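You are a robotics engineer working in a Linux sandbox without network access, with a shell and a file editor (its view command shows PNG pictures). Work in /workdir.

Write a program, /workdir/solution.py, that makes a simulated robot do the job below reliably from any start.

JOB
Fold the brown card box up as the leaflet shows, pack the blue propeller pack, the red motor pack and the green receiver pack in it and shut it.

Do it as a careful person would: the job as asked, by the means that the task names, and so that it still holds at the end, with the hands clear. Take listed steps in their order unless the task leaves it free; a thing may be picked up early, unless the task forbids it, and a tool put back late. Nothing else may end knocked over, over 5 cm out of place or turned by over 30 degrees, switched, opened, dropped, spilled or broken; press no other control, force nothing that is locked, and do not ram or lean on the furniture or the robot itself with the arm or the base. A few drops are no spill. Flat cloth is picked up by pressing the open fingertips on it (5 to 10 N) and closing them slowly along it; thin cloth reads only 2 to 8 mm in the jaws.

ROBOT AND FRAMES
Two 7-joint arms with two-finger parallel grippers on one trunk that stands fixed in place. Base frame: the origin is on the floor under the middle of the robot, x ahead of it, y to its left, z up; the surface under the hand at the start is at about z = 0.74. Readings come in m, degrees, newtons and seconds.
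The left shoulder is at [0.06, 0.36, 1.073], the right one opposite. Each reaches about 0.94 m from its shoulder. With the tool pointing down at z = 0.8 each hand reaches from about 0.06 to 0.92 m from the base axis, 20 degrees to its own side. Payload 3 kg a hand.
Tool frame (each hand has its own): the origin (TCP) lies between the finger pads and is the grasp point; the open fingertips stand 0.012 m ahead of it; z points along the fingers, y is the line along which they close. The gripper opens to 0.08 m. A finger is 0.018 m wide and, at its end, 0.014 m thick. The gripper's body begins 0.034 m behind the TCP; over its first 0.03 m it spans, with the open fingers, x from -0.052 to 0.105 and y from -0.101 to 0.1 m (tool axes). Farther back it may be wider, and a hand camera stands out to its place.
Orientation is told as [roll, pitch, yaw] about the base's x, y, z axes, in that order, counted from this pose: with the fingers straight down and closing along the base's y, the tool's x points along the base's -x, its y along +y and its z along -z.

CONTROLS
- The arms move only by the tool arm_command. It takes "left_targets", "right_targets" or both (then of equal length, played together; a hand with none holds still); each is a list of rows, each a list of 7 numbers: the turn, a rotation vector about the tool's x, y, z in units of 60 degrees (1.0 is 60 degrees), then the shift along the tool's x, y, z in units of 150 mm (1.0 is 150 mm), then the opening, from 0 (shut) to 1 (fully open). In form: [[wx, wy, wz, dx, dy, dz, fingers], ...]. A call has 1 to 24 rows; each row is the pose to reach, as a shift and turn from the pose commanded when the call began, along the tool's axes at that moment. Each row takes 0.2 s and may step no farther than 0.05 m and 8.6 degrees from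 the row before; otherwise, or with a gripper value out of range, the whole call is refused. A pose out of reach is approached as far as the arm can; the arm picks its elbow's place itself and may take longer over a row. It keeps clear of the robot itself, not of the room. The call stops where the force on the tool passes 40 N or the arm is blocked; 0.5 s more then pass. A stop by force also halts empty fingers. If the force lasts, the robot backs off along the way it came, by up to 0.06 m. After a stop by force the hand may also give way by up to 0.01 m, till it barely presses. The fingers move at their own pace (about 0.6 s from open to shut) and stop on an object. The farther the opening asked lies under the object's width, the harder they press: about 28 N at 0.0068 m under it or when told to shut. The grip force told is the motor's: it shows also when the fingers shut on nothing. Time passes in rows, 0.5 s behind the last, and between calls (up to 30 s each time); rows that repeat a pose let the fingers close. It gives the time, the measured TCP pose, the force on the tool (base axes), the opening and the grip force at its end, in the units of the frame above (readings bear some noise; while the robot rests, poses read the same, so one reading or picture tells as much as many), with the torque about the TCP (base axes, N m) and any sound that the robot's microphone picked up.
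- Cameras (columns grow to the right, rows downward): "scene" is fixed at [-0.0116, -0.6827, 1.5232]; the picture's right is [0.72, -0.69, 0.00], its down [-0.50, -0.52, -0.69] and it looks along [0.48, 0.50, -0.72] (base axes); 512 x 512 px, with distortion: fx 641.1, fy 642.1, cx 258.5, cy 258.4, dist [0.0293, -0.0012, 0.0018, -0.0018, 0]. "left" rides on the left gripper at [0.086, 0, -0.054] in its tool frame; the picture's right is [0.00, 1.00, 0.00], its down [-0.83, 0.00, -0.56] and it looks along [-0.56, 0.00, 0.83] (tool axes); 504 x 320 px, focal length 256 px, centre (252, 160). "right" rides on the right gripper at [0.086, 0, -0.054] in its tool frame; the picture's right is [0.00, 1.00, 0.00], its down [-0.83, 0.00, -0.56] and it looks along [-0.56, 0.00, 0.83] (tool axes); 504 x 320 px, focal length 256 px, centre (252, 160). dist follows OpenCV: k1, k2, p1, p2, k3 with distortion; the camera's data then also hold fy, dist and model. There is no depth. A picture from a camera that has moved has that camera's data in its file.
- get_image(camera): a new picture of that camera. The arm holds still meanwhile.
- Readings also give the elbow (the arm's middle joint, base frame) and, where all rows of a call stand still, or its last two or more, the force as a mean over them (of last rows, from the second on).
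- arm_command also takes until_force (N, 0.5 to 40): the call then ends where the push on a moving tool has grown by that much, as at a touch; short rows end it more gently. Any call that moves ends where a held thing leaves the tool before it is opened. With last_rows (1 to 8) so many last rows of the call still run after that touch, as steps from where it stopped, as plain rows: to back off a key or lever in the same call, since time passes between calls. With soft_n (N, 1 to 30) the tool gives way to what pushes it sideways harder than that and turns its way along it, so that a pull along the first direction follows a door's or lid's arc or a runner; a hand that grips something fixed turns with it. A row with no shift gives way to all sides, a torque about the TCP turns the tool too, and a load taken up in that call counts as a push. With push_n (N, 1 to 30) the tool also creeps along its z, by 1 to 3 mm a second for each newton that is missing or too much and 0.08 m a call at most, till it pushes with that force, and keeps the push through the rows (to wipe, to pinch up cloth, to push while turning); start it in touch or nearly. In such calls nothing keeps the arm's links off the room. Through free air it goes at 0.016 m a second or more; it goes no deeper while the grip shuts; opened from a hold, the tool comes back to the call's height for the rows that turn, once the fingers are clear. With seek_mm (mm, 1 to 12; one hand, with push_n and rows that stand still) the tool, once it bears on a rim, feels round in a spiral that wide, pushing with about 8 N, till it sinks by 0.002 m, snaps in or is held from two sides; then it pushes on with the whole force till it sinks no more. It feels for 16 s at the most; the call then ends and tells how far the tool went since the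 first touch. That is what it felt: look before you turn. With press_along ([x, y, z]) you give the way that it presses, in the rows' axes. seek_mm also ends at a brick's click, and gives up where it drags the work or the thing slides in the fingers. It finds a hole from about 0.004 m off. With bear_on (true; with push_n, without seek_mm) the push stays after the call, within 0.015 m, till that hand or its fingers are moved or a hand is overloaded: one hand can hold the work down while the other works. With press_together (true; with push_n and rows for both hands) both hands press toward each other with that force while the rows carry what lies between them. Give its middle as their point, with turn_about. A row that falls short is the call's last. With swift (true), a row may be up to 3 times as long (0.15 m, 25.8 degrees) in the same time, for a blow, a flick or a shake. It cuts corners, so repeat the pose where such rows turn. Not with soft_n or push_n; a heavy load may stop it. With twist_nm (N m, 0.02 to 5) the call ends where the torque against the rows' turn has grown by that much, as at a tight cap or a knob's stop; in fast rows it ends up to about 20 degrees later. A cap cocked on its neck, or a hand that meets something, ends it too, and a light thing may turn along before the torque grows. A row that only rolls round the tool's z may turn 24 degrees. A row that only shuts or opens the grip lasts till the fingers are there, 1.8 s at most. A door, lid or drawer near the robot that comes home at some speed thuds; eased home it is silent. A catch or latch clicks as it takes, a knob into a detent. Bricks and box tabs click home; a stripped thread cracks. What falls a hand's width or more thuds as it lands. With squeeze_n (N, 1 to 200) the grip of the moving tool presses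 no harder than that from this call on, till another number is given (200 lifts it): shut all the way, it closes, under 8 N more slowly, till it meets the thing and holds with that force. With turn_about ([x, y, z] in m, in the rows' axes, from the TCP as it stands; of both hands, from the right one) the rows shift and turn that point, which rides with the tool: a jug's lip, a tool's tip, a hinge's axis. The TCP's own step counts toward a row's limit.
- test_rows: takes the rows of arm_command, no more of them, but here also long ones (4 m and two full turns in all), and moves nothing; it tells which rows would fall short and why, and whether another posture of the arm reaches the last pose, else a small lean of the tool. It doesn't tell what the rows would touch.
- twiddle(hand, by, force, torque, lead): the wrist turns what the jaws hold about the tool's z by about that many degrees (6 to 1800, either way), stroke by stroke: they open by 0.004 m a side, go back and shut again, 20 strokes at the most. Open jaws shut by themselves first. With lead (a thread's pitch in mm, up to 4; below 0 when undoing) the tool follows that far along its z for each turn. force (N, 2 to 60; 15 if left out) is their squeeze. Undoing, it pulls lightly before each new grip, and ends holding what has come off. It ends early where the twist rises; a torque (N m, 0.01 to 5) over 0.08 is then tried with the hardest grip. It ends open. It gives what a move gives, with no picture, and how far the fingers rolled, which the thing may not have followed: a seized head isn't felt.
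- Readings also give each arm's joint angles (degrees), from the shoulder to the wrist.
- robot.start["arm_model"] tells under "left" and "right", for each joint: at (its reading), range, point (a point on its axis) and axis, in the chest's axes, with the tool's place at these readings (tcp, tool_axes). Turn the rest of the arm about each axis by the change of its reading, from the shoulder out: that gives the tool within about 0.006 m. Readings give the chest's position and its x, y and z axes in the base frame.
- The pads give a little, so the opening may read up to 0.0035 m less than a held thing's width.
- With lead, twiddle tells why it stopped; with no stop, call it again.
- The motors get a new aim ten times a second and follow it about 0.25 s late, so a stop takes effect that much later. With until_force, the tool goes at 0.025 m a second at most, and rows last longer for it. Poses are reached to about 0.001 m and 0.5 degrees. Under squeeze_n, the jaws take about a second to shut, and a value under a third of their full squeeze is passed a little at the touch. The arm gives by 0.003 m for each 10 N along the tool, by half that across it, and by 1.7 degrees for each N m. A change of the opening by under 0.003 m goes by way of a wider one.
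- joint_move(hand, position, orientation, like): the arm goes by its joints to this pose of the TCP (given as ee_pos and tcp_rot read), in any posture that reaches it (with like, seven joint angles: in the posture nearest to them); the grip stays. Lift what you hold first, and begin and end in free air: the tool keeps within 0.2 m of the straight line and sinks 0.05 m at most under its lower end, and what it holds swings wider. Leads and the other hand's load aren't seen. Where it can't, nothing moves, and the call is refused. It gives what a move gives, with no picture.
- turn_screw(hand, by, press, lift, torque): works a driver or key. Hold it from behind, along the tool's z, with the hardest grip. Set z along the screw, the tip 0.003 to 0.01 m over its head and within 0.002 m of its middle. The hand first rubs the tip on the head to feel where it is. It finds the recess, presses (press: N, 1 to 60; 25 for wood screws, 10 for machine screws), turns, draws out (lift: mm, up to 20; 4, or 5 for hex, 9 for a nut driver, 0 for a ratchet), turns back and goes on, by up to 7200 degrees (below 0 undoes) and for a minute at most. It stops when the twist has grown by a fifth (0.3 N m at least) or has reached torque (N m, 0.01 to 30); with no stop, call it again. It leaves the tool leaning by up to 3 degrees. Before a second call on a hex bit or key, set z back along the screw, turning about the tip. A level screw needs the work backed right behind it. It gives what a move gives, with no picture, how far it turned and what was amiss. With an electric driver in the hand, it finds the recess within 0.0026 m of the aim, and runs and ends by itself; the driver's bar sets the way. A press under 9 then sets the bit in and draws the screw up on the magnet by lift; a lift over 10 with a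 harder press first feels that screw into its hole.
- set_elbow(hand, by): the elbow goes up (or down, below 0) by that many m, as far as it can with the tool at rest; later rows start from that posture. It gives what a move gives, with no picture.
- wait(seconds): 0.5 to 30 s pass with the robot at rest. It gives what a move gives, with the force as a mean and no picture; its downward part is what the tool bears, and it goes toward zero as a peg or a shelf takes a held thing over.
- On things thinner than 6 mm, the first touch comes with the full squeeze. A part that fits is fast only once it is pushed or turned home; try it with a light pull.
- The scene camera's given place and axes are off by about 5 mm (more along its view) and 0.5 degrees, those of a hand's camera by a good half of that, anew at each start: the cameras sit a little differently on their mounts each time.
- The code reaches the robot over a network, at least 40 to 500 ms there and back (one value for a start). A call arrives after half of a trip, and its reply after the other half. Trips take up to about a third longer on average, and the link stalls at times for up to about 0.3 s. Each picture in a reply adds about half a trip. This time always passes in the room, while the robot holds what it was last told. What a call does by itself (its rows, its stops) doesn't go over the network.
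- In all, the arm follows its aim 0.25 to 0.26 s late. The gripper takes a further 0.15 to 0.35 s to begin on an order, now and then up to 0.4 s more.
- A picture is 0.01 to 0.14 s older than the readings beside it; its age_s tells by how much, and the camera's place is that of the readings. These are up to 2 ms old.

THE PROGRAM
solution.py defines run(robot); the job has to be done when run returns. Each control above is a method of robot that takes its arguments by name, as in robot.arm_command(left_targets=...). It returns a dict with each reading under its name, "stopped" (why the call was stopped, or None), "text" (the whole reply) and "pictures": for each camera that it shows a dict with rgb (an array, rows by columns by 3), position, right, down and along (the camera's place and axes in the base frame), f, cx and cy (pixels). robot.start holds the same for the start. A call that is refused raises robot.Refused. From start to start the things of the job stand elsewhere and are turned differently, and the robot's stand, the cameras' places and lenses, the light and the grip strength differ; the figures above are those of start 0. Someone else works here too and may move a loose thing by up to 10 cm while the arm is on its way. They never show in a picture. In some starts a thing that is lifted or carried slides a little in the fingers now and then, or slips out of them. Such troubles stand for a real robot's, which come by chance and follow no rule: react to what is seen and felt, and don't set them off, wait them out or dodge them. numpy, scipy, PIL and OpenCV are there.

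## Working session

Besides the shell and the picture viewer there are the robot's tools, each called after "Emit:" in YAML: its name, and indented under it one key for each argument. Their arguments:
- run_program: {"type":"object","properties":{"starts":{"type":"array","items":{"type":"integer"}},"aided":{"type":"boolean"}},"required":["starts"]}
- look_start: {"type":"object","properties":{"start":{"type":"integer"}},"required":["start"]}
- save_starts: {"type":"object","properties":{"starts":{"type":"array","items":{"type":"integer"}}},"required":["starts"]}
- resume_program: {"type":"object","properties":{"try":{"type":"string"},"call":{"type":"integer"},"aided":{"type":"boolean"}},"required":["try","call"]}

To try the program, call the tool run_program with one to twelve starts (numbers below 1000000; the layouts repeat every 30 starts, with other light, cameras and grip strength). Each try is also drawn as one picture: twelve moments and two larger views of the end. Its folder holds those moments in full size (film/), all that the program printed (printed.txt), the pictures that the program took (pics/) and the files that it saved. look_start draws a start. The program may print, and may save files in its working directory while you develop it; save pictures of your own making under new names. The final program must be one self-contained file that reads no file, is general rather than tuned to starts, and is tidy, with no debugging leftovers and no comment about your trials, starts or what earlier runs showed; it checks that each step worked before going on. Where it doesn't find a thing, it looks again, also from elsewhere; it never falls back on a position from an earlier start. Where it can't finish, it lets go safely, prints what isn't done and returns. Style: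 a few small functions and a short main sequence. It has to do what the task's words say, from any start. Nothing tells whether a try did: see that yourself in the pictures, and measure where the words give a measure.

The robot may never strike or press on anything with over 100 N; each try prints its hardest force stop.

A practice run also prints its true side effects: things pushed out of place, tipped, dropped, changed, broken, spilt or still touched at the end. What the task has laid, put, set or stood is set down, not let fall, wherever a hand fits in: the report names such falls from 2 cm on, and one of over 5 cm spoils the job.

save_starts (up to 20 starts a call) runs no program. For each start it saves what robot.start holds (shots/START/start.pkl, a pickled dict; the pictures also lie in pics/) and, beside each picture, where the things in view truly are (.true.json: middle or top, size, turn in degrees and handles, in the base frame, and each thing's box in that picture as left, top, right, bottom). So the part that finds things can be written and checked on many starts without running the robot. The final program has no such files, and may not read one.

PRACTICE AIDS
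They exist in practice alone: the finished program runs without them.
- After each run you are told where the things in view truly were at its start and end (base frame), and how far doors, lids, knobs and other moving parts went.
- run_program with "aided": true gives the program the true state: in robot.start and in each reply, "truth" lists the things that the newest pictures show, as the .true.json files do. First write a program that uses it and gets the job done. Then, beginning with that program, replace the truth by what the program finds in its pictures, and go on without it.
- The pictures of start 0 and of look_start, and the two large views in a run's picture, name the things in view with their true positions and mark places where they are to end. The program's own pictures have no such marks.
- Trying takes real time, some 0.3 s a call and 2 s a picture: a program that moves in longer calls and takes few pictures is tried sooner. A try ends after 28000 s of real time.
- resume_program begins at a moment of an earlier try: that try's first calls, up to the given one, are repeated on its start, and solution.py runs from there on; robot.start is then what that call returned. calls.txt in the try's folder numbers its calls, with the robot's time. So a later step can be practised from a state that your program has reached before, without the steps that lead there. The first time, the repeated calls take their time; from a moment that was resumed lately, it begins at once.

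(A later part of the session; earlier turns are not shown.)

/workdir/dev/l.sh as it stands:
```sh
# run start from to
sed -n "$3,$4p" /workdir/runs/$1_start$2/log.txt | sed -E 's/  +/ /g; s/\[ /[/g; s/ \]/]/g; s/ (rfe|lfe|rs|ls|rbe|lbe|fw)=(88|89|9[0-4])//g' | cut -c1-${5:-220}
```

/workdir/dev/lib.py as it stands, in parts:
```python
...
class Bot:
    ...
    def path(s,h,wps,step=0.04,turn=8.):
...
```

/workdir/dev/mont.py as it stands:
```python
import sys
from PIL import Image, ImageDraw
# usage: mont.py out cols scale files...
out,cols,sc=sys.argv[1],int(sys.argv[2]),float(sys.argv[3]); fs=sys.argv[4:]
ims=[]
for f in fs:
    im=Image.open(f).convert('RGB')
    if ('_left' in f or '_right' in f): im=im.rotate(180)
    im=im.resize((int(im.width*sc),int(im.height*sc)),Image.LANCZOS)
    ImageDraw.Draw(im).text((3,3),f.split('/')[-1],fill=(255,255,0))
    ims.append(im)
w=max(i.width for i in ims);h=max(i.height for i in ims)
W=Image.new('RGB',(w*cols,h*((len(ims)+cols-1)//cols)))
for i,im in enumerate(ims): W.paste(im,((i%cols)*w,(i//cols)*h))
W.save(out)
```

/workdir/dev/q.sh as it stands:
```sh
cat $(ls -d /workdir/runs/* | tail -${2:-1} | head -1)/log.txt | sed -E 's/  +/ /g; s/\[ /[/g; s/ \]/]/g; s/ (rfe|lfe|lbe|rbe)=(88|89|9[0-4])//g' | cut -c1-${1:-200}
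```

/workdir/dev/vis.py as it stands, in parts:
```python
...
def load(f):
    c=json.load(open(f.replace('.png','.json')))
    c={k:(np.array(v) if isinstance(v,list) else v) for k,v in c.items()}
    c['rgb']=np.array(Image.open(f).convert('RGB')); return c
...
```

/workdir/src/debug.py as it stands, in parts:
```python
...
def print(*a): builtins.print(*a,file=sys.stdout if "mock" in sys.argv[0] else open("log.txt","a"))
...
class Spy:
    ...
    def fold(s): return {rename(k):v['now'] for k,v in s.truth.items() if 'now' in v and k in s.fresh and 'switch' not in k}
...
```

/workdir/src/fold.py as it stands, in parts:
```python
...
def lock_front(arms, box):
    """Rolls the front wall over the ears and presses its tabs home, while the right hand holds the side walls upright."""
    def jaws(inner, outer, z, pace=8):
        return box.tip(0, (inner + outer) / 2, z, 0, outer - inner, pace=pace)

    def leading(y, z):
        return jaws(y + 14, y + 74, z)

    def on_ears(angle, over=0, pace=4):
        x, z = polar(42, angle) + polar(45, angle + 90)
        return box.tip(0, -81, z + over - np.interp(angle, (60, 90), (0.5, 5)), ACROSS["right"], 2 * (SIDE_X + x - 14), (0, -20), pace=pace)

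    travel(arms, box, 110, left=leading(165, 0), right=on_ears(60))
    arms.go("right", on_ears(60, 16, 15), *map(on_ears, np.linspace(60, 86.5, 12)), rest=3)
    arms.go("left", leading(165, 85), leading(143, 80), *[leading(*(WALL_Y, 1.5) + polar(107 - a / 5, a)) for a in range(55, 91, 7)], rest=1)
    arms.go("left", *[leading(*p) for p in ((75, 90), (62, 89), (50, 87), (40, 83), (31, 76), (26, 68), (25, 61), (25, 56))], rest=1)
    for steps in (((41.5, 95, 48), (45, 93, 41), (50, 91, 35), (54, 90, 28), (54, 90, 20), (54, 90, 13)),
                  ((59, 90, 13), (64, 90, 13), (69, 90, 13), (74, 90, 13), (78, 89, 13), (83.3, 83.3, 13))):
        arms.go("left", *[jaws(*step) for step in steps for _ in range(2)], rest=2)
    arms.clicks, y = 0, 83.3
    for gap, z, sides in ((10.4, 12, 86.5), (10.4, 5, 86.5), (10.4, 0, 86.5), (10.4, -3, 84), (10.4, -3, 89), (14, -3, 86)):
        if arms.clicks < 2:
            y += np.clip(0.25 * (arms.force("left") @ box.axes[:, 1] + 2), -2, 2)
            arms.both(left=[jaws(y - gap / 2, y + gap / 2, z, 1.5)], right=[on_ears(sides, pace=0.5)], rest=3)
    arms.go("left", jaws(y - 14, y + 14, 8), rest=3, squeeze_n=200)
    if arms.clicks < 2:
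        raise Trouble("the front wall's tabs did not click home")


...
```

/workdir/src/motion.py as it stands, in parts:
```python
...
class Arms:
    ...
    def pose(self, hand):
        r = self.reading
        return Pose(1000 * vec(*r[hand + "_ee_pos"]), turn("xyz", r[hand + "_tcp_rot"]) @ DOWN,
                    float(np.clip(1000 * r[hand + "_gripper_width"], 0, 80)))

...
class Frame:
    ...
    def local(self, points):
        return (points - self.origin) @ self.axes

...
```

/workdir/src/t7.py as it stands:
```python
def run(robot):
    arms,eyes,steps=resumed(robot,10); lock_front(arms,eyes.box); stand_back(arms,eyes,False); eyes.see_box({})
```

Emit:
resume_program:
  try: "089_start3"
  call: 143
  aided: true

```text
start 3: the program ran to its end; ended at 347 s after 14 calls; force stops 0; side effects: none; picture: runs/099_start3/film.png
truly, at the start (base frame, m): brown card box middle [0.489, -0.171, 0.741], turned 156.0 degrees; blue propeller pack middle [0.393, 0.143, 0.749], turned -132.0 degrees; brown card box inside top [0.489, -0.173, 0.743], turned 156.0 degrees; red motor pack middle [0.453, 0.06, 0.75], turned -4.0 degrees; green receiver pack middle [0.548, 0.127, 0.748], turned 104.0 degrees; box leaflet middle [0.749, -0.163, 0.873], turned -90.0 degrees; label carton middle [0.783, -0.225, 1.249], turned -94.0 degrees; lamp strip carton middle [0.783, -0.317, 1.262], turned -87.0 degrees; brown card box left side middle [0.579, -0.21, 0.741], turned to -0.0 degrees (shut 90.0, open 0.0); connector carton middle [0.783, -0.407, 1.24], turned -92.0 degrees; brown card box left back ear middle [0.534, -0.312, 0.741], turned to 0.0 degrees (shut 90.0, open 0.0); brown card box left front ear middle [0.623, -0.107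, 0.741], turned to -0.0 degrees (shut 90.0, open 0.0); brown card box inner wall middle [0.557, -0.016, 0.741], turned to -0.0 degrees (shut 90.0, open 0.0); brown card box back wall middle [0.445, -0.274, 0.741], turned to -0.0 degrees (shut 90.0, open 0.0); brown card box wall top middle [0.546, -0.042, 0.741], turned to -0.0 degrees (shut 90.0, open 0.0); brown card box front wall middle [0.534, -0.068, 0.741], turned to -0.0 degrees (shut 90.0, open 0.0)
truly, at the end (base frame, m): brown card box middle [0.471, -0.165, 0.741], turned 179.0 degrees; blue propeller pack middle [0.393, 0.143, 0.749], turned -132.0 degrees; brown card box inside top [0.471, -0.167, 0.743], turned 179.0 degrees; green receiver pack middle [0.548, 0.127, 0.748], turned 104.0 degrees; brown card box wall top middle [0.473, -0.082, 0.793], turned to 80.5 degrees (shut 90.0, open 0.0); brown card box inner wall middle [0.473, -0.086, 0.768], turned to 98.6 degrees (shut 90.0, open 0.0); brown card box front wall middle [0.473, -0.078, 0.767], turned to 89.5 degrees (shut 90.0, open 0.0); brown card box lid middle [0.466, -0.384, 0.742], turned to -0.3 degrees (shut 90.0, open 0.0); brown card box left back ear middle [0.512, -0.25, 0.768], turned to 89.2 degrees (shut 90.0, open 0.0); brown card box left side middle [0.543, -0.167, 0.767], turned to 88.7 degrees (shut 90.0, open 0.0); brown card box left lid wing middle [0.552, -0.39, 0.742], turned to 0.3 degrees (shut 90.0, open 0.0); brown card box back wall middle [0.468, -0.277, 0.742], turned to 0.3 degrees (shut 90.0, open 0.0); brown card box right back ear middle [0.425, -0.248, 0.768], turned to 89.7 degrees (shut 90.0, open 0.0); brown card box right side middle [0.399, -0.164, 0.767], turned to 88.6 degrees (shut 90.0, open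 0.0); brown card box right lid wing middle [0.379, -0.386, 0.742], turned to 0.3 degrees (shut 90.0, open 0.0); brown card box lid flap middle [0.463, -0.487, 0.742], turned to 0.2 degrees (shut 90.0, open 0.0)
truly, parts that move: brown card box left side turns from 90 (shut) to 0 (open) degrees: -0 at the start, -0 to 89.2 on the way, 88.7 at the end; brown card box left back ear turns from 90 (shut) to 0 (open) degrees: 0 at the start, 0 to 90.3 on the way, 89.2 at the end; brown card box left front ear turns from 90 (shut) to 0 (open) degrees: -0 at the start, -0 to 90 on the way, 89.6 at the end; brown card box inner wall turns from 90 (shut) to 0 (open) degrees: -0 at the start, -0 to 106.7 on the way, 98.6 at the end; brown card box back wall turns from 90 (shut) to 0 (open) degrees: -0 at the start, -0 to 0.4 on the way, 0.3 at the end; brown card box wall top turns from 90 (shut) to 0 (open) degrees: -0 at the start, -0 to 90.4 on the way, 80.5 at the end; brown card box front wall turns from 90 (shut) to 0 (open) degrees: -0 at the start, -0 to 90.5 on the way, 89.5 at the end; brown card box right front ear turns from 90 (shut) to 0 (open) degrees: 90.5 at the start, 89.6 to 90.5 on the way, 89.7 at the end
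```

```bash
cd /workdir; bash dev/q.sh
```

```text
[1] see_box:786 look left iw=5 wt=17 fw=46 ls=63 rs=60
[2] see_box:786 look right iw=5 wt=17 fw=46 ls=63 rs=60
frame [470.5 -166.8 740.] -1.6 {'g': array([70., 296.]), 'b': array([-86., 308.])}
[3] travel:180 L[-1.1 209. 109.9] g60.1/0 F[-1 0 0] R[0.1 -81.3 110.9] g79.7/0 F[0 -1 0] b[0 0 0]-0 iw=5 wt=17 fw=46 ls=63 rs=60 
[4] lock_front:336 R[1.7 -81.5 47.5] g28.4/0 F[-3 0 22] b[0 0 0]-0 iw=5 wt=17 fw=46 ls=88 rs=87 
[5] lock_front:337 L[-1.2 130.7 90.5] g59.9/0 F[0 0 0] rF[-1 0 20] b[0 0 0]-0 iw=6 wt=22 fw=79 ls=88 rs=87 
[6] lock_front:338 L[-0.4 68.7 56.3] g60.4/0 F[-2 1 2] rF[0 -1 17] b[0 0 0]-0 iw=18 wt=72 fw=90 ls=88 rs=88 
[7] lock_front:341 L[-1. 72.3 13.4] g36.7/1 F[0 -1 2] rF[0 -1 16] b[0 0 0]-0 iw=58 wt=90 fw=90 ls=89 rs=89 
[8] lock_front:341 L[-0.7 84.7 14.3] g8.8/39 F[-2 3 6] rF[-1 -1 18] b[0 2 0]1 iw=107 wt=74 fw=90 ls=89 rs=88 
[9] lock_front:346 L[-0.5 84.7 11.1] g10.6/1 F[0 -1 -1] R[2.1 -82.2 46.9] g28.5/0 F[-1 -1 19] b[0 2 0]1 iw=105 wt=74 fw=90 ls=89 rs=88 
[10] lock_front:346 L[-0.4 84.2 8.8] g10.5/0 F[0 -1 7] R[2.2 -82.2 46.9] g28.6/0 F[0 -1 18] b[0 2 0]1 iw=99 wt=80 fw=90 ls=89 rs=89 ['heard: click, click']
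[11] lock_front:347 L[-0.6 84.3 8.9] g27.4/0 F[0 0 3] rF[0 -1 18] b[0 2 0]1 iw=99 wt=80 fw=90 ls=89 rs=89 
[12] travel:180 L[19. 100.6 169.9] g79.5/0 F[0 -1 -1] R[27.3 -189.4 171.3] g80.0/0 F[0 1 0] b[0 2 0]1 iw=99 wt=80 fw=90 ls=89 rs=89 
[13] see_box:786 look left iw=99 wt=80 fw=90 ls=89 rs=89
[14] see_box:786 look right iw=99 wt=80 fw=90 ls=89 rs=89
frame [470.7 -165.4 740.] -1.4 {'g': array([70., 294.]), 'b': array([-85., 306.])}
```

```bash
cd /workdir; python3 - <<'E'
s=open('src/fold.py').read()
s=s.replace("arms.clicks, y = 0, 83.3","arms.clicks, y = 0, box.local(arms.pose(\"left\").place)[1]")
open('src/fold.py','w').write(s)
E
grep -n "raise_front\|lift_edge\|crack" runs/089_start27/log.txt | tail -22 | sed -E 's/  +/ /g; s/\[ /[/g; s/ \]/]/g; s/ (rfe|lfe|lbe|rbe)=(88|89|9[0-4])//g' | cut -c1-260; echo; grep -n "raise_front" runs/089_start{2,3,10,15,19,23}/log.txt | sed -E 's/  +/ /g; s/\[ /[/g; s/ \]/]/g; s/ (rfe|lfe|lbe|rbe)=(88|89|9[0-4])//g; s/runs.089_start//; s/.log.txt//' | cut -c1-200
```

```text
90:[81] lift_edge:238 L[-127.6 20.4 -2.5] g0.3/21 F[-14 3 6] rF[1 -1 26] b[4 0 0]-1 ls=15 
91:[82] lift_edge:238 L[-126.2 21.2 -2.4] g0.3/21 F[-11 0 0] rF[2 -1 25] b[5 0 0]-1 ls=15 
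92:[83] lift_edge:238 L[-125.8 21.3 -2.6] g0.3/21 F[-15 2 5] rF[3 -1 24] b[5 0 0]-1 ls=15 
93:[84] lift_edge:238 L[-124.6 21.3 -2.5] g0.3/21 F[-16 3 1] rF[6 -2 23] b[7 0 0]-1 ls=15 
94:[85] lift_edge:238 L[-124.1 21.1 -2.5] g0.3/20 F[-19 5 5] rF[7 -2 23] b[7 0 0]-1 ls=15 
95:[86] lift_edge:239 L[-104.9 20.9 34.6] g0.3/21 F[-7 3 2] rF[9 -2 23] b[8 0 0]-1 rs=50 ls=15 
96:[87] crack:249 L[-140.2 21.2 9.3] g0.3/21 F[0 0 0] rF[7 0 23] b[8 0 0]-1 rs=22 ls=15 
162:[146] lift_edge:233 L[1.8 209.5 1.5] g0.0/19 F[0 0 0] rF[-6 1 28] b[0 0 0]0 rs=63 ls=63 
163:[147] lift_edge:238 L[0.2 204.8 0.7] g0.0/19 F[0 0 2] rF[-6 1 28] b[0 0 0]0 rs=63 ls=63 
164:[148] lift_edge:238 L[0.2 204.8 0.7] g0.0/19 F[0 3 3] rF[-6 2 28] b[0 0 0]0 rs=63 ls=63 
165:[149] lift_edge:238 L[0.3 203.1 0.9] g9.0/0 F[0 0 1] rF[0 -1 3] b[0 0 0]0 rs=63 ls=63 ['stops so far: 1, the hardest at 40 N', 'stopped in row 3 (left hand): the force on the tool passed its limit at 40 N (the readings are from after the stop); the command
176:[158] lift_edge:233 L[-0.1 209.8 1.4] g0.0/22 F[0 0 0] rF[-5 -3 29] b[0 0 0]0 rs=63 ls=63 ['stops so far: 1, the hardest at 40 N']
177:[159] lift_edge:238 L[-0.1 206.5 0.6] g0.0/22 F[0 3 5] rF[-5 -3 29] b[0 0 0]0 rs=63 ls=63 ['stops so far: 1, the hardest at 40 N']
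178:[160] lift_edge:238 L[-0.7 203.6 0.8] g0.0/21 F[0 0 0] rF[-5 -2 29] b[0 0 0]0 rs=63 ls=63 ['stops so far: 1, the hardest at 40 N']
179:[161] lift_edge:238 L[-0.5 202.7 0.6] g0.0/21 F[0 2 2] rF[-5 -2 29] b[0 0 0]0 rs=63 ls=63 ['stops so far: 1, the hardest at 40 N']
180:[162] lift_edge:238 L[-0.5 202.6 0.6] g0.0/21 F[0 4 3] rF[-4 -2 29] b[0 0 0]0 rs=63 ls=63 ['stops so far: 1, the hardest at 40 N']
181:[163] lift_edge:238 L[-0.5 202.5 0.6] g0.0/20 F[-1 8 4] rF[-5 -3 28] b[0 0 0]0 rs=63 ls=63 ['stops so far: 1, the hardest at 40 N']
182:[164] lift_edge:238 L[-0.4 202.6 0.6] g0.0/21 F[-2 11 6] rF[-4 -3 29] b[0 0 0]0 rs=63 ls=63 ['stops so far: 1, the hardest at 40 N']
183:[165] lift_edge:239 L[0.5 183.2 36.2] g0.0/21 F[0 5 3] rF[-3 -4 28] b[1 -1 0]0 rs=63 ls=63 iw=17 fw=2 wt=30 ['stops so far: 1, the hardest at 40 N']
184:[166] crack:249 L[0.5 211. 10.8] g0.0/22 F[0 0 0] rF[-4 -3 28] b[1 -1 0]0 rs=63 ls=63 iw=5 wt=12 ['stops so far: 1, the hardest at 40 N']
185:[167] raise_front:312 L[0.1 154.5 65.6] g0.0/21 F[0 1 1] rF[-3 -5 28] b[1 -1 0]0 rs=63 ls=63 iw=15 fw=26 wt=35 ['stops so far: 1, the hardest at 40 N']
186:[168] raise_front:313 L[0.2 86. 84.3] g0.0/21 F[0 1 2] rF[-2 -4 28] b[1 -1 0]0 rs=63 ls=63 iw=12 fw=79 wt=29 ['left hand out of reach, approached as far as the arm can: row 10 (row 10: the arm would meet the other arm; short by 0.003 m and 1.0 degrees)', '

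2:139:[126] raise_front:312 L[0.2 153.7 65.8] g0.1/21 F[0 2 -1] rF[-4 -3 30] b[1 0 0]0 ls=63 fw=28 wt=37 rs=63 iw=12 
2:140:[127] raise_front:313 L[-0.7 59.4 77.2] g0.1/21 F[1 1 2] rF[-4 -3 28] b[1 0 0]0 ls=64 lfe=114 fw=98 wt=31 rs=64 iw=9 rfe=114 
2:141:[128] raise_front:314 L[-1.3 183.6 111.3] g0.1/20 F[0 -1 0] rF[-4 -3 29] b[1 0 0]0 ls=63 fw=48 wt=17 rs=64 iw=3 
3:152:[138] raise_front:312 L[-0.3 154.2 65.7] g0.0/27 F[0 2 0] rF[-5 -3 30] b[1 0 -1]-0 ls=62 iw=13 wt=38 fw=26 rs=60 
3:153:[139] raise_front:313 L[-0.5 60.4 77.4] g0.0/27 F[1 -1 2] rF[-5 -3 29] b[1 0 -1]-0 ls=63 lfe=112 iw=10 wt=31 fw=96 rfe=113 rs=61 
3:154:[140] raise_front:314 L[-0.5 184. 111.3] g0.0/26 F[1 0 1] rF[-5 -2 30] b[1 0 -1]-0 ls=63 iw=4 wt=18 fw=47 rs=61 
10:176:[157] raise_front:312 L[-0.1 153.8 65.5] g0.0/28 F[1 1 0] rF[-1 -3 31] b[1 0 0]0 ls=63 fw=28 rs=63 iw=12 wt=36 ['stops so far: 2, the hardest at 40 N']
10:177:[158] raise_front:313 L[0.1 67.9 80.8] g0.0/28 F[0 2 1] b[0 -1 0]0 ls=63 lfe=105 fw=93 rs=63 iw=8 wt=27 rfe=105 ['stops so far: 3, the hardest at 40 N', 'stopped in row 14 (left hand): the arm 
15:203:[183] raise_front:312 L[0.8 152.4 64.6] g0.0/29 F[0 2 0] rF[-1 -3 30] b[0 0 0]0 ls=65 fw=27 rs=63 wt=40 iw=12 ['stops so far: 2, the hardest at 40 N']
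15:204:[184] raise_front:313 L[0.9 58.4 75.8] g0.0/30 F[-1 0 2] rF[-1 -4 31] b[0 0 0]0 ls=66 fw=96 lfe=113 rs=64 wt=35 rfe=114 iw=11 ['stops so far: 2, the hardest at 40 N']
15:205:[185] raise_front:314 L[-0.5 184.4 109.1] g0.0/30 F[-1 0 1] rF[0 -1 28] b[0 0 0]0 ls=65 fw=47 rs=64 wt=18 iw=4 ['stops so far: 2, the hardest at 40 N']
19:133:[121] raise_front:312 L[-0.8 153.6 64.4] g0.0/19 F[0 2 0] rF[-4 -3 27] b[1 0 0]-0 ls=63 rs=61 iw=13 wt=36 fw=27 
19:134:[122] raise_front:313 L[-1.3 60.8 76.9] g0.0/20 F[1 0 1] rF[-4 -2 26] b[2 0 0]-0 ls=63 rs=62 rfe=114 iw=10 wt=30 fw=98 lfe=113 
19:135:[123] raise_front:314 L[0.6 183. 109.9] g0.0/20 F[0 -1 0] rF[-4 -4 28] b[2 0 0]-0 ls=63 rs=62 iw=4 wt=17 fw=48 
23:138:[125] raise_front:312 L[-0.6 154.3 64.3] g0.0/19 F[-2 2 0] rF[-2 -1 30] b[0 -1 0]1 ls=63 rs=63 fw=26 wt=28 rfe=96 iw=22 
23:139:[126] raise_front:313 L[0.6 59.4 75.7] g0.0/20 F[-1 1 1] rF[-2 -1 30] b[0 -1 0]1 ls=63 rs=63 fw=100 wt=22 lfe=116 rfe=116 iw=16 
23:140:[127] raise_front:314 L[-0.1 184.6 109.5] g0.0/20 F[1 1 0] rF[-1 -1 31] b[0 -1 0]1 ls=62 rs=62 fw=49 wt=12 rfe=96 iw=10 
```

```bash
cd /workdir; grep -n "lift_lid" runs/089_start15/log.txt | head -1; bash dev/l.sh 089 15 285 358 190
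```

```text
305:[275] lift_lid:379 lF[ 0  0 28] R[  67.2 -263.    15.2] g40.2/0 F[ 0 -1  0] b[0 1 0]-0 ls=90 fw=90 lfe=90 rs=90 wt=93 rfe=90 iw=86 llw=90 ['stops so far: 4, the hardest at 49 N']
[258] pin:189 R[0.5 -330.8 6.1] g69.6/1 F[-2 0 29] b[0 0 0]-0 rbe=86 llw=90 ['stops so far: 3, the hardest at 40 N']
[259] crease:270 L[-89.8 -213.9 8.9] g49.3/0 F[0 0 0] rF[-2 1 30] b[0 0 0]-0 rbe=86 llw=90 ['stops so far: 3, the hardest at 40 N']
[260] crease:272 L[-38.8 -214.2 34.8] g49.3/0 F[0 -1 0] rF[-2 -1 29] b[0 0 0]-0 iw=100 rbe=86 llw=90 ['stops so far: 3, the hardest at 40 N']
[261] crease:272 L[-10.5 -214.2 6.] g49.3/0 F[0 0 0] rF[-1 0 29] b[0 0 0]-0 iw=100 rbe=86 llw=90 ['stops so far: 3, the hardest at 40 N']
[262] crease:273 L[-55.1 -214.2 71.7] g49.3/0 F[0 0 -1] rF[-1 -2 28] b[0 0 0]-0 rbe=86 llw=90 ['stops so far: 3, the hardest at 40 N']
[263] travel:174 L[19.5 101. 168.5] g79.6/0 F[1 -1 1] R[21.7 -189.1 170.1] g80.2/0 F[0 0 -1] b[0 0 0]-0 wt=80 iw=100 rbe=86 llw=90 ['stops so far: 3, the hardest at 40 N']
[264] see_box:777 look left wt=80 iw=100 rbe=86 llw=90
[265] see_box:777 look right wt=80 iw=100 rbe=86 llw=90
frame [367.3 13.7 740.] -0.9 {'g': array([236., 1.]), 'r': array([125., 79.]), 'b': array([195., 51.])}
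[266] travel:174 L[-1.6 76.9 89.1] g79.6/0 F[0 0 1] R[67.5 -262.5 89.3] g39.9/0 F[0 0 0] b[0 0 0]-0 wt=80 iw=100 llw=90 ['stops so far: 3, the hardest at 40 N']
[267] pin:186 L[-0.8 75.8 58.4] g79.6/0 F[-2 0 6] b[-1 1 0]-0 wt=93 iw=86 llw=90 ['stops so far: 4, the hardest at 49 N', 'stopped in row 11 (left hand): the force on the tool passed its lim
While trying to fold the back wall: a move was stopped: stopped in row 11 (left hand): the force on the tool passed its limit at 49 N (the readings are from after the stop); the commanded po
[268] let_go:673 L[-0.3 74.6 58.4] g79.7/0 F[-2 1 6] b[-1 1 0]-0 wt=93 iw=86 llw=90 ['stops so far: 4, the hardest at 49 N']
[269] let_go:673 lF[-2 1 7] R[67.7 -262.3 89.4] g54.0/0 F[0 0 0] b[-1 1 0]-0 wt=93 iw=86 llw=90 ['stops so far: 4, the hardest at 49 N']
[270] travel:174 L[19.1 99.4 213.9] g79.6/0 F[-1 1 0] R[21.6 -190.8 215.] g79.9/0 F[0 -1 1] b[-1 1 0]-0 wt=93 iw=86 rbe=86 llw=90 ['stops so far: 4, the hardest at 49 N']
[271] see_box:777 look left wt=93 iw=86 rbe=86 llw=90
[272] see_box:777 look right wt=93 iw=86 rbe=86 llw=90
frame [365.9 15.3 740.] -0.8 {'g': array([237., -1.]), 'r': array([127., 77.]), 'b': array([196., 49.])}
[273] travel:174 L[-0.4 76.6 89.8] g79.6/0 F[0 0 0] R[66.9 -263. 89.1] g40.2/0 F[0 1 0] b[0 0 0]-0 wt=93 iw=86 llw=90 ['stops so far: 4, the hardest at 49 N']
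[274] pin:186 L[0.1 76.4 58.] g79.6/0 F[0 0 28] b[0 1 0]-0 wt=93 iw=86 llw=90 ['stops so far: 4, the hardest at 49 N']
[275] lift_lid:379 lF[0 0 28] R[67.2 -263. 15.2] g40.2/0 F[0 -1 0] b[0 1 0]-0 wt=93 iw=86 llw=90 ['stops so far: 4, the hardest at 49 N']
[276] lift_lid:380 lF[0 0 28] R[66.6 -263.2 15.6] g2.5/38 F[0 0 0] b[0 1 0]-0 wt=93 iw=86 llw=90 ['stops so far: 4, the hardest at 49 N']
[277] lift_lid:381 lF[-1 0 27] R[66.8 -241.4 86.3] g3.0/12 F[-1 1 0] b[0 0 0]-0 wt=93 iw=86 l=5 llw=90 ['stops so far: 4, the hardest at 49 N']
[278] lift_lid:381 lF[0 0 28] R[66.5 -247.2 76.7] g3.0/12 F[2 -1 1] b[0 0 0]-0 wt=93 iw=86 l=3 llw=90 ['stops so far: 4, the hardest at 49 N']
[279] lift_lid:382 lF[0 0 28] R[66.1 -247.5 76.3] g29.7/0 F[0 0 0] b[0 0 0]-0 wt=93 iw=86 l=-1 llw=90 ['stops so far: 4, the hardest at 49 N']
[280] lift_lid:383 lF[0 0 28] R[69.5 -221.6 144.7] g29.7/0 F[1 -1 1] b[0 0 0]-0 wt=93 iw=86 l=-1 llw=90 ['stops so far: 4, the hardest at 49 N']
[281] travel:174 L[18.6 99.7 216.] g79.6/0 F[0 -1 0] R[21.6 -189.5 214.7] g80.3/0 F[0 0 -1] b[0 0 0]-0 wt=93 iw=86 l=-1 llw=90 ['stops so far: 4, the hardest at 49 N']
[282] see_box:777 look left wt=93 iw=86 l=-1 llw=90
[283] see_box:777 look right wt=93 iw=86 l=-1 llw=90
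frame [365.8 15.5 740.] -0.8 {'g': array([237., -1.]), 'r': array([127., 77.]), 'b': array([196., 49.])}
[284] travel:174 L[-127.3 -216.5 87.7] g0.1/30 F[0 0 -1] R[34. -261.6 93.1] g80.3/0 F[0 0 0] b[0 0 0]-0 bw=12 l=-1 llw=90 ['stops so far: 4, the hardest at 49 N']
[285] pin:186 R[41.5 -260.1 6.7] g80.3/0 F[1 -5 36] b[0 -1 16]-0 t11 bw=11 llw=83 ['stops so far: 4, the hardest at 49 N']
[286] pin:189 R[41.7 -260.1 6.7] g80.3/0 F[4 -2 29] b[0 -1 16]-0 t11 bw=11 llw=83 ['stops so far: 4, the hardest at 49 N']
[287] lift_edge:233 L[-124.7 -214.6 3.4] g0.1/29 F[0 0 0] rF[4 -2 28] b[0 -1 16]-0 t10 bw=10 llw=83 ['stops so far: 4, the hardest at 49 N']
[288] lift_edge:238 L[-122.2 -216.7 -0.1] g0.1/30 F[0 0 0] rF[4 -2 29] b[0 -1 16]-0 t10 bw=10 llw=83 ['stops so far: 4, the hardest at 49 N']
[289] lift_edge:238 L[-120.9 -216.6 -0.9] g0.1/30 F[0 0 0] rF[4 -2 29] b[0 -1 16]-0 t10 bw=10 llw=83 ['stops so far: 4, the hardest at 49 N']
[290] lift_edge:238 L[-119.8 -216.8 -2.] g0.1/29 F[-2 0 1] rF[3 -2 29] b[0 -1 16]-0 t10 bw=10 llw=83 ['stops so far: 4, the hardest at 49 N']
[291] lift_edge:238 L[-119.8 -216.8 -2.] g0.1/29 F[-5 3 4] rF[4 -2 28] b[0 -1 16]-0 t10 bw=10 llw=83 ['stops so far: 4, the hardest at 49 N']
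[292] lift_edge:238 L[-119.7 -216.8 -2.] g0.1/29 F[-9 1 1] rF[4 -2 28] b[0 -1 16]-0 t10 bw=10 llw=83 ['stops so far: 4, the hardest at 49 N']
[293] lift_edge:238 L[-119.7 -216.8 -2.] g0.1/30 F[-12 3 5] rF[4 -2 28] b[0 -1 16]-0 t10 bw=10 llw=83 ['stops so far: 4, the hardest at 49 N']
[294] lift_edge:238 L[-119.8 -216.8 -2.] g0.1/30 F[-14 2 3] rF[4 -2 28] b[0 -1 16]-0 t10 bw=10 llw=83 ['stops so far: 4, the hardest at 49 N']
[295] lift_edge:238 L[-119.8 -216.8 -2.] g0.1/29 F[-17 4 4] rF[4 -2 28] b[0 -1 16]-0 t10 bw=10 llw=83 ['stops so far: 4, the hardest at 49 N']
[296] lift_edge:239 L[-103.4 -217.1 32.1] g0.1/30 F[-13 2 8] rF[5 -2 27] b[2 -1 16]-0 t10 bw=10 llw=84 rlw=48 ['stops so far: 4, the hardest at 49 N']
[297] crack:249 L[-127.7 -216.8 10.1] g0.1/29 F[0 -1 0] rF[4 -2 28] b[2 -1 16]-0 t10 bw=10 llw=84 rlw=21 ['stops so far: 4, the hardest at 49 N']
[298] travel:174 L[21.1 99.5 214.3] g79.6/0 F[0 0 -1] R[22.5 -187.9 211.7] g80.3/0 F[-1 0 0] b[2 1 0]-1 wt=93 iw=86 l=-2 llw=88 rlw=21 ['stops so far: 4, the hardest at 49 N']
[299] see_box:777 look left wt=93 iw=86 l=-2 llw=88 rlw=21
[300] see_box:777 look right wt=93 iw=86 l=-2 llw=88 rlw=21
frame [368.2 16.3 740.] -2.0 {'g': array([235., 3.]), 'r': array([123., 79.]), 'b': array([193., 52.])}
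[301] travel:174 L[-93. -214.9 89.4] g49.6/0 F[0 1 0] R[1.9 -331.1 90.3] g70.0/0 F[0 1 0] b[0 0 0]0 bw=11 l=-2 llw=88 rlw=21 ['stops so far: 4, the hardest at 49 N']
[302] pin:186 R[-0.2 -331.1 5.9] g70.1/0 F[-1 2 31] b[0 -1 14]0 t9 bw=11 l=-2 llw=88 rlw=21 ['stops so far: 4, the hardest at 49 N']
[303] pin:189 R[-0.2 -331.1 5.9] g70.1/1 F[-1 1 31] b[0 -1 14]0 t9 bw=11 l=-2 llw=88 rlw=21 ['stops so far: 4, the hardest at 49 N']
[304] pin:189 R[-0.2 -331.1 6.] g70.1/0 F[-1 1 27] b[0 -1 14]0 t9 bw=11 l=-2 llw=88 rlw=21 ['stops so far: 4, the hardest at 49 N']
[305] crease:270 L[-89. -214.9 10.7] g49.6/0 F[0 0 0] rF[-1 1 27] b[0 -1 14]0 t9 bw=11 l=-2 llw=88 rlw=21 ['stops so far: 4, the hardest at 49 N']
[306] crease:272 L[-41.5 -214.4 33.6] g49.9/1 F[-4 3 -1] rF[7 0 24] b[51 -10 14]-8 t5 bw=9 l=-6 llw=88 rlw=62 lf=3 ['stops so far: 4, the hardest at 49 N']
[307] crease:272 L[-14.5 -217.3 12.5] g51.1/5 F[-10 2 14] rF[6 0 25] b[51 -10 16]-8 t11 bw=10 iw=86 llw=88 rlw=119 ['stops so far: 4, the hardest at 49 N']
[308] crease:273 L[-53.9 -215.8 70.7] g49.7/0 F[0 0 0] rF[5 1 25] b[51 -10 12]-8 t7 bw=10 l=-4 llw=88 rlw=60 ['stops so far: 4, the hardest at 49 N']
[309] travel:174 L[9.2 100.6 213.9] g79.7/0 F[-1 0 0] R[21.1 -211.8 211.1] g79.9/0 F[0 0 0] b[50 -9 10]-8 t7 wt=93 iw=86 l=-3 llw=88 rlw=60 ['stops so far: 4, the hardest at 49 N']
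[310] travel:174 L[14.3 100.5 214.3] g79.7/0 F[0 0 0] R[24. -189.8 214.7] g79.9/0 F[1 0 0] b[50 -9 10]-8 t7 wt=93 iw=86 l=-3 llw=88 rlw=60 ['stops so far: 4, the hardest at 49 N']
[311] see_box:777 look left wt=93 iw=86 l=-3 llw=88 rlw=60
[312] see_box:777 look right wt=93 iw=86 l=-3 llw=88 rlw=60
frame [418.1 5.4 740.] -10.0 {'g': array([181., 38.]), 'r': array([60., 97.]), 'b': array([133., 81.])}
[313] travel:174 L[-84.2 -178.2 87.3] g49.7/0 F[0 0 0] R[-0.8 -331. 91.5] g70.0/0 F[0 0 0] b[0 1 10]0 t7 bw=10 wt=93 l=-3 llw=88 rlw=60 ['stops so far: 4, the hardest at 49 N']
[314] travel:174 L[-90.2 -213.2 90.1] g49.7/0 F[1 0 0] R[0.1 -329.2 89.7] g70.0/0 F[0 -1 -1] b[0 1 10]0 t7 bw=10 l=-3 llw=88 rlw=60 ['stops so far: 4, the hardest at 49 N']
[315] pin:186 R[0.1 -329.6 6.] g70.1/1 F[-7 3 33] b[0 0 12]0 t8 bw=10 l=-3 llw=88 rlw=60 ['stops so far: 4, the hardest at 49 N']
[316] pin:189 R[0.1 -329.6 6.1] g70.1/0 F[-6 3 26] b[0 0 12]0 t8 bw=10 l=-3 llw=88 rlw=60 ['stops so far: 4, the hardest at 49 N']
[317] crease:270 L[-90. -214.8 11.1] g49.7/0 F[0 0 0] rF[-5 4 27] b[0 0 12]0 t8 bw=10 l=-3 llw=88 rlw=60 ['stops so far: 4, the hardest at 49 N']
[318] crease:272 L[-40.4 -214.8 35.7] g49.8/0 F[-6 1 -1] rF[3 1 24] b[53 -7 48]-8 t13 bw=6 l=-2 llw=88 rlw=65 lf=8 ['stops so far: 4, the hardest at 49 N']
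[319] crease:272 L[-10.9 -216.4 10.1] g50.6/4 F[-6 2 4] rF[3 -1 18] b[84 -11 20]-13 t13 bw=13 iw=86 llw=88 rlw=92 ['stops so far: 4, the hardest at 49 N']
[320] crease:273 L[-52.8 -213.5 76.] g49.7/0 F[0 0 -1] rF[4 -1 17] b[84 -11 20]-13 t13 bw=14 l=-2 llw=88 rlw=60 ['stops so far: 4, the hardest at 49 N']
[321] travel:174 L[-55.5 89.4 208.5] g79.7/0 F[-2 -1 0] R[2.4 -222.2 208.8] g79.8/0 F[0 0 1] b[84 -11 18]-14 t12 wt=93 iw=86 l=-2 llw=88 rlw=60 ['stops so far: 4, the hardest at 49 N']
[322] travel:174 L[-49.5 93.2 215.3] g79.7/0 F[0 1 0] R[2. -192.1 213.6] g79.8/0 F[0 0 0] b[84 -11 18]-14 t12 bw=13 wt=93 iw=86 l=-2 llw=88 rlw=60 ['stops so far: 4, the hardest at 49 N']
[323] see_box:777 look left bw=13 wt=93 iw=86 l=-2 llw=88 rlw=60
[324] see_box:777 look right bw=13 wt=93 iw=86 l=-2 llw=88 rlw=60
frame [498.9 -19.7 740.] -23.6 {'g': array([83., 70.]), 'r': array([-49., 99.]), 'b': array([26., 101.])}
```

```bash
cd /workdir; bash dev/l.sh 089 15 236 284 170 | sed -E "s/\['stops so far[^']*'\]//"
```

```text
[213] pin:189 L[-35.3 -210.5 5.8] g79.6/0 F[-4 10 29] b[0 0 0]-0 iw=100 
[214] lift_edge:233 lF[-4 10 28] R[125. -254.9 1.7] g0.0/29 F[0 0 -1] b[0 -1 0]-0 iw=100 
[215] lift_edge:238 lF[-3 10 28] R[122.9 -255.5 0.6] g0.0/30 F[2 0 3] b[0 -1 0]-0 iw=100 
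[216] lift_edge:238 lF[-4 9 28] R[121.1 -255.3 0.6] g0.0/29 F[2 1 2] b[0 -1 0]-0 iw=100 
[217] lift_edge:238 lF[-3 9 29] R[120.4 -255.7 0.6] g0.0/30 F[2 1 4] b[0 -1 0]-0 iw=100 
[218] lift_edge:238 lF[-3 10 29] R[118.9 -255.7 0.8] g0.0/29 F[4 0 2] b[0 -1 0]-0 iw=100 
[219] lift_edge:238 lF[-4 9 28] R[118.8 -255.8 0.9] g0.0/30 F[8 1 1] b[0 -1 0]-0 iw=100 
[220] lift_edge:238 lF[-4 9 29] R[118.7 -256.2 0.8] g0.0/29 F[11 0 0] b[1 -1 0]-0 iw=100 
[221] lift_edge:238 lF[-5 9 29] R[118.2 -257. 0.6] g0.0/30 F[13 0 2] b[1 -1 0]-0 iw=100 
[222] lift_edge:238 lF[-5 8 29] R[118.1 -257.1 0.6] g0.0/30 F[16 -3 3] b[1 -1 0]-0 iw=100 
[223] lift_edge:239 lF[-7 8 28] R[102.4 -256.5 31.8] g0.0/29 F[10 -4 5] b[0 -2 0]-0 iw=100 llw=47 
[224] crack:249 lF[-7 7 28] R[127.1 -255.8 8.1] g0.0/29 F[0 0 1] b[0 -2 0]-0 iw=100 llw=20 
[225] travel:174 L[18.2 101.1 171.3] g80.0/0 F[0 0 0] R[19.6 -191. 170.2] g80.1/0 F[0 0 0] b[1 -2 0]-0 wt=80 iw=100 llw=20 
[226] see_box:777 look left wt=80 iw=100 llw=20
[227] see_box:777 look right wt=80 iw=100 llw=20
frame [365.6 13.4 740.] -0.3 {'g': array([237., -1.]), 'r': array([128., 78.]), 'b': array([197., 50.])}
[228] travel:174 L[-123.8 -215.3 91.8] g0.0/26 F[0 0 0] R[34.4 -259.8 91.5] g80.1/0 F[1 0 0] b[0 0 0]0 llw=20 
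[229] pin:186 R[36.1 -263.1 6.6] g80.1/0 F[-7 -5 29] b[0 0 0]0 llw=20 
[230] lift_edge:233 L[-124.6 -217.5 0.6] g0.0/26 F[0 0 0] rF[-7 -5 30] b[0 1 0]0 llw=20 
[231] lift_edge:238 L[-122.9 -216.4 -0.8] g0.0/26 F[0 0 0] rF[-7 -5 29] b[0 1 0]0 llw=20 
[232] lift_edge:238 L[-121.5 -216.4 -1.1] g0.0/26 F[-1 0 1] rF[-7 -5 29] b[0 1 0]0 llw=20 
[233] lift_edge:238 L[-121.4 -216.5 -1.1] g0.0/26 F[-4 1 3] rF[-6 -5 29] b[0 1 0]0 llw=20 
[234] lift_edge:238 L[-121.4 -216.5 -1.1] g0.0/26 F[-5 1 3] rF[-6 -5 29] b[0 1 0]0 llw=20 
[235] lift_edge:238 L[-121.5 -216.5 -1.1] g0.0/26 F[-9 0 2] rF[-6 -5 29] b[0 1 0]0 llw=20 
[236] lift_edge:238 L[-121.5 -216.5 -1.1] g0.0/26 F[-12 1 4] rF[-6 -4 29] b[0 1 0]0 llw=20 
[237] lift_edge:238 L[-121.5 -216.5 -1.1] g0.0/26 F[-14 2 4] rF[-6 -5 29] b[0 1 0]0 llw=20 
[238] lift_edge:238 L[-121.4 -216.5 -1.1] g0.0/26 F[-18 4 3] rF[-6 -5 29] b[0 1 0]0 llw=20 
[239] lift_edge:239 L[-121.6 -215.1 -0.5] g0.0/0 F[0 1 -1] rF[-1 1 4] b[0 1 0]0 llw=20 ['stops so far: 3, the hardest at 40 N', 'stopped in row 5 (left hand): the force o
While trying to fold the near wing: a move was stopped: stopped in row 5 (left hand): the force on the tool passed its limit at 40 N (the readings are from after the stop
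[240] let_go:673 L[-121.5 -216. -0.3] g0.0/0 F[-2 0 1] rF[-1 0 5] b[0 1 0]0 llw=20 
[241] let_go:673 R[36.7 -262.9 6.8] g80.0/0 F[0 0 5] b[0 1 0]0 llw=20 
[242] travel:174 L[19. 100.2 170.6] g79.5/0 F[0 0 0] R[22.2 -189.9 169.8] g80.1/0 F[0 0 0] b[0 1 0]0 wt=80 iw=100 llw=20 
[243] see_box:777 look left wt=80 iw=100 llw=20
[244] see_box:777 look right wt=80 iw=100 llw=20
frame [365.9 13.7 740.] 0.1 {'g': array([237., -3.]), 'r': array([128., 77.]), 'b': array([197., 48.])}
[245] travel:174 L[0.5 -79.5 88.7] g79.5/0 F[0 1 0] R[90.2 -254.8 89.6] g50.2/0 F[0 0 0] b[0 0 0]-0 wt=80 iw=100 llw=20 
[246] pin:186 L[0.6 -84.4 51.1] g79.2/0 F[-2 1 13] b[0 0 0]-0 wt=80 iw=100 rbe=87 llw=20 
[247] pin:189 L[0.9 -84.9 50.8] g78.6/0 F[-2 1 20] b[0 0 0]-0 lbe=86 wt=80 iw=100 rbe=86 llw=20 
[248] pin:189 L[1.3 -85.2 50.5] g78.2/0 F[-3 2 27] b[0 0 0]-0 lbe=86 wt=80 iw=100 rbe=85 llw=20 
[249] crease:270 lF[-3 0 27] R[91.2 -254.4 9.8] g50.2/0 F[0 0 0] b[0 0 0]-0 lbe=85 wt=80 iw=100 rbe=85 llw=20 
[250] crease:272 lF[-2 2 27] R[40.8 -254.8 34.8] g50.4/2 F[4 -2 1] b[1 0 0]-1 lbe=86 wt=80 iw=100 rbe=84 llw=90 
[251] crease:272 lF[-3 1 26] R[11. -254.8 8.5] g49.9/0 F[-1 -1 7] b[1 0 0]-1 lbe=86 wt=80 iw=100 rbe=83 llw=172 
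[252] crease:273 lF[-3 2 28] R[54.1 -254.3 73.5] g50.0/0 F[0 0 0] b[1 0 0]-1 lbe=86 wt=80 iw=100 rbe=83 llw=90 
[253] travel:174 L[19.7 98.2 172.3] g79.7/0 F[0 0 1] R[19.8 -190.3 169.2] g80.1/0 F[0 0 0] b[1 0 0]-1 wt=80 iw=100 rbe=86 llw=90 
[254] see_box:777 look left wt=80 iw=100 rbe=86 llw=90
[255] see_box:777 look right wt=80 iw=100 rbe=86 llw=90
frame [367.1 13.7 740.] -0.7 {'g': array([236., 0.]), 'r': array([126., 79.]), 'b': array([195., 51.])}
[256] travel:174 L[-90.5 -216.5 91.2] g49.3/0 F[0 -1 1] R[0.3 -329.9 89.1] g69.6/0 F[0 0 0] b[0 0 0]-0 rbe=86 llw=90 
[257] pin:186 R[0.5 -330.7 6.] g69.6/0 F[-5 -2 33] b[0 0 0]-0 rbe=86 llw=90 
```

```bash
cd /workdir; grep -n "raise_back" runs/089_start23/log.txt | head -1; grep -A12 "raise_back" runs/089_start23/log.txt | sed -E 's/  +/ /g; s/\[ /[/g; s/ \]/]/g; s/ (rfe|lfe|lbe|rbe|ls|rs|fw)=(88|89|9[0-4])//g' | sed -E "s/\['stops so far[^']*'\]//" | cut -c1-200 | head -24; python3 dev/mont.py /tmp/a.png 2 1 runs/089_start15/pics/264_left.png runs/089_start15/pics/265_right.png runs/089_start15/pics/299_left.png runs/089_start15/pics/300_right.png
```

```text
248:[227] raise_back:397 lF[ 0 -1 27] R[  30.8 -315.    39.1] g56.1/0 F[0 0 0] b[0 0 0]0 ls=89 rs=90 fw=90 wt=90 lfe=90 rfe=90 iw=90 rlw=6 llw=89 
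[227] raise_back:397 lF[0 -1 27] R[30.8 -315. 39.1] g56.1/0 F[0 0 0] b[0 0 0]0 wt=90 iw=90 rlw=6 llw=89 
[228] raise_back:398 lF[0 0 26] R[29.9 -228.8 177.7] g6.0/0 F[0 0 0] b[0 0 0]0 wt=90 iw=90 llw=89 
[229] raise_back:398 lF[0 -1 26] R[29.9 -228.7 177.7] g6.0/0 F[0 0 0] b[0 0 0]0 wt=90 iw=90 llw=89 
[230] raise_back:399 lF[0 0 26] R[29.8 -50.3 225.7] g6.0/0 F[0 0 0] b[0 0 0]0 wt=90 iw=90 llw=89 
[231] raise_back:400 lF[0 -1 25] R[30.4 -260.7 119.4] g6.0/0 F[0 0 -1] b[0 0 0]0 wt=90 iw=90 rlw=6 llw=89 
[232] raise_back:400 lF[0 0 26] R[29.9 -260.8 119.5] g6.0/0 F[0 0 0] b[0 0 0]0 wt=90 iw=90 rlw=6 llw=89 
[233] raise_back:401 lF[0 0 26] R[29.2 -187.3 199.4] g6.0/0 F[0 1 0] b[0 0 0]0 wt=90 iw=90 llw=89 
[234] raise_back:402 lF[0 0 26] R[29.4 -265. 133.1] g49.8/0 F[0 0 0] b[0 0 0]0 wt=90 iw=90 llw=89 
[235] raise_back:403 lF[1 -1 26] R[29.3 -268.1 197.4] g49.8/0 F[0 0 0] b[0 0 0]0 wt=90 iw=90 llw=89 
[236] travel:174 L[11.8 101. 213.9] g79.7/0 F[0 1 0] R[21.3 -188.4 215.3] g80.0/0 F[1 1 0] b[0 0 0]0 wt=89 iw=90 llw=89 
[237] see_box:777 look left wt=89 iw=90 llw=89
[238] see_box:777 look right wt=89 iw=90 llw=89
frame [371.8 14.4 740.] -2.0 {'g': array([97., 193.]), 'r': array([29., 166.]), 'b': array([-57., 207.])}
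[239] travel:174 L[-0.8 75.6 88.3] g79.7/0 F[-1 0 0] R[67.7 -261.8 89.7] g39.9/0 F[-1 0 0] b[0 0 0]-0 wt=89 iw=90 llw=89 
[240] pin:186 L[0.7 76.4 58.4] g79.6/0 F[4 0 32] b[0 0 0]-0 wt=89 iw=90 llw=89 
[241] pin:189 L[0.7 76.6 58.5] g79.5/1 F[3 0 23] b[0 0 0]-0 wt=89 iw=90 llw=89 
[242] pin:189 L[0.6 76.6 58.5] g79.5/0 F[2 0 23] b[0 0 0]-0 wt=89 iw=90 llw=89 
[243] pin:189 L[0.6 75.9 58.4] g79.5/0 F[4 0 28] b[0 0 0]-0 wt=89 iw=90 llw=89 
[244] lift_lid:379 lF[4 0 33] R[66.3 -262.1 16.8] g39.9/0 F[1 0 0] b[0 0 0]-0 wt=89 iw=90 rlw=6 llw=89 
[245] lift_lid:380 lF[4 0 33] R[66.2 -262.6 17.] g2.9/11 F[0 0 0] b[0 0 0]-0 wt=89 iw=90 rlw=6 llw=90 
[246] lift_lid:381 lF[3 -1 33] R[67.7 -241.6 84.1] g3.0/12 F[1 1 0] b[0 0 0]-0 wt=89 l=6 iw=90 rlw=6 llw=90 
--
[309] raise_back:397 lF[-4 -1 27] R[29.6 -313.8 44.3] g56.1/0 F[0 0 0] b[0 0 0]0 wt=91 iw=89 rlw=90 llw=89 
[310] raise_back:398 lF[-4 0 27] R[31.3 -228.4 178.2] g5.3/0 F[0 0 0] b[1 0 0]0 wt=92 l=10 iw=89 rlw=90 llw=89 Traceback (most recent call last):
  File "/workdir/dev/mont.py", line 7, in <module>
    im=Image.open(f).convert('RGB')
       ~~~~~~~~~~^^^
    fp = builtins.open(filename, "rb")
FileNotFoundError: [Errno 2] No such file or directory: 'runs/089_start15/pics/264_left.png'
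```

View /tmp/a.png

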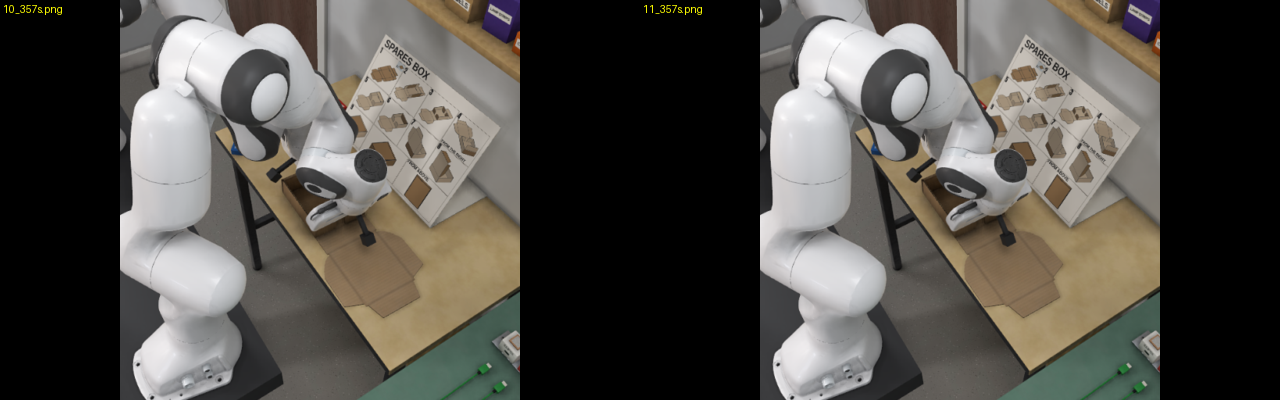

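```bash
cd /workdir; ls runs/089_start15/pics | grep png | tr '\n' ' ' | cut -c1-900; echo; python3 - <<'E'
import json
for l in open('runs/089_start15/views.jsonl'):
    v=json.loads(l); print(v['n'],v['cam'],end='; ')
E
```

```text
000_left.png 000_right.png 000_scene.png 002_left.png 003_right.png 006_left.png 007_right.png 009_left.png 010_right.png 013_left.png 015_left.png 027_left.png 028_right.png 030_left.png 042_left.png 043_right.png 046_left.png 058_left.png 059_right.png 065_left.png 066_right.png 072_left.png 073_right.png 095_left.png 096_right.png 119_left.png 120_right.png 130_left.png 131_right.png 141_left.png 142_right.png 151_left.png 152_right.png 161_left.png 163_right.png 172_left.png 173_right.png 181_left.png 183_right.png 193_left.png 194_right.png 204_left.png 205_right.png 225_left.png 226_right.png 239_left.png 240_right.png 248_left.png 249_right.png 267_left.png 268_right.png 285_left.png 286_right.png 297_left.png 298_right.png 308_left.png 309_right.png 316_left.png 317_right.png 327_left.png 328_right.png 345_left.png 346_right.png 358_left.png 359_right.png 371_left.png 372_right.p

2 left; 3 right; 5 left; 6 right; 8 left; 9 right; 11 left; 13 left; 22 left; 23 right; 25 left; 34 left; 35 right; 37 left; 46 left; 47 right; 52 left; 53 right; 57 left; 58 right; 76 left; 77 right; 96 left; 97 right; 105 left; 106 right; 114 left; 115 right; 122 left; 123 right; 131 left; 132 right; 140 left; 141 right; 148 left; 149 right; 158 left; 159 right; 168 left; 169 right; 187 left; 188 right; 200 left; 201 right; 208 left; 209 right; 226 left; 227 right; 243 left; 244 right; 254 left; 255 right; 264 left; 265 right; 271 left; 272 right; 282 left; 283 right; 299 left; 300 right; 311 left; 312 right; 323 left; 324 right; 
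```

```bash
cd /workdir; cat > dev/data.py <<'E'
import json,glob,os,numpy as np
from PIL import Image
def views(run):
    fs=sorted(f for f in glob.glob(run+'/pics/*.png') if not os.path.basename(f).startswith('000_'))
    fs.sort(key=lambda f:int(os.path.basename(f).split('_')[0]))
    V=[json.loads(l) for l in open(run+'/views.jsonl')]
    assert len(V)==len(fs),(len(V),len(fs))
    for v,f in zip(V,fs):
        assert v['cam'] in f; v['file']=f
    return V
def picture(v):
    d=json.load(open(v['file'][:-4]+'.json')); d['rgb']=np.array(Image.open(v['file']).convert('RGB')); return d
E
python3 - <<'E'
import sys; sys.path.insert(0,'dev')
from data import *
import subprocess
V=views('runs/089_start15'); f=[v['file'] for v in V if v['n'] in (2,3,243,244,299,300)]
print(f, open(f[0][:-4]+'.json').read()[:700])
subprocess.run(['python3','dev/mont.py','/tmp/a.png','2','1.3',*f])
E
```

```text
['runs/089_start15/pics/002_left.png', 'runs/089_start15/pics/003_right.png', 'runs/089_start15/pics/285_left.png', 'runs/089_start15/pics/286_right.png', 'runs/089_start15/pics/345_left.png', 'runs/089_start15/pics/346_right.png'] {"position": [0.3301, 0.0551, 1.1214], "right": [0.0012, 1.0, -0.0025], "down": [0.9694, -0.0004, 0.2456], "along": [0.2456, -0.0027, -0.9694], "f": 256.2, "cx": 252.0, "cy": 160.0, "age_s": 0.042}
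```

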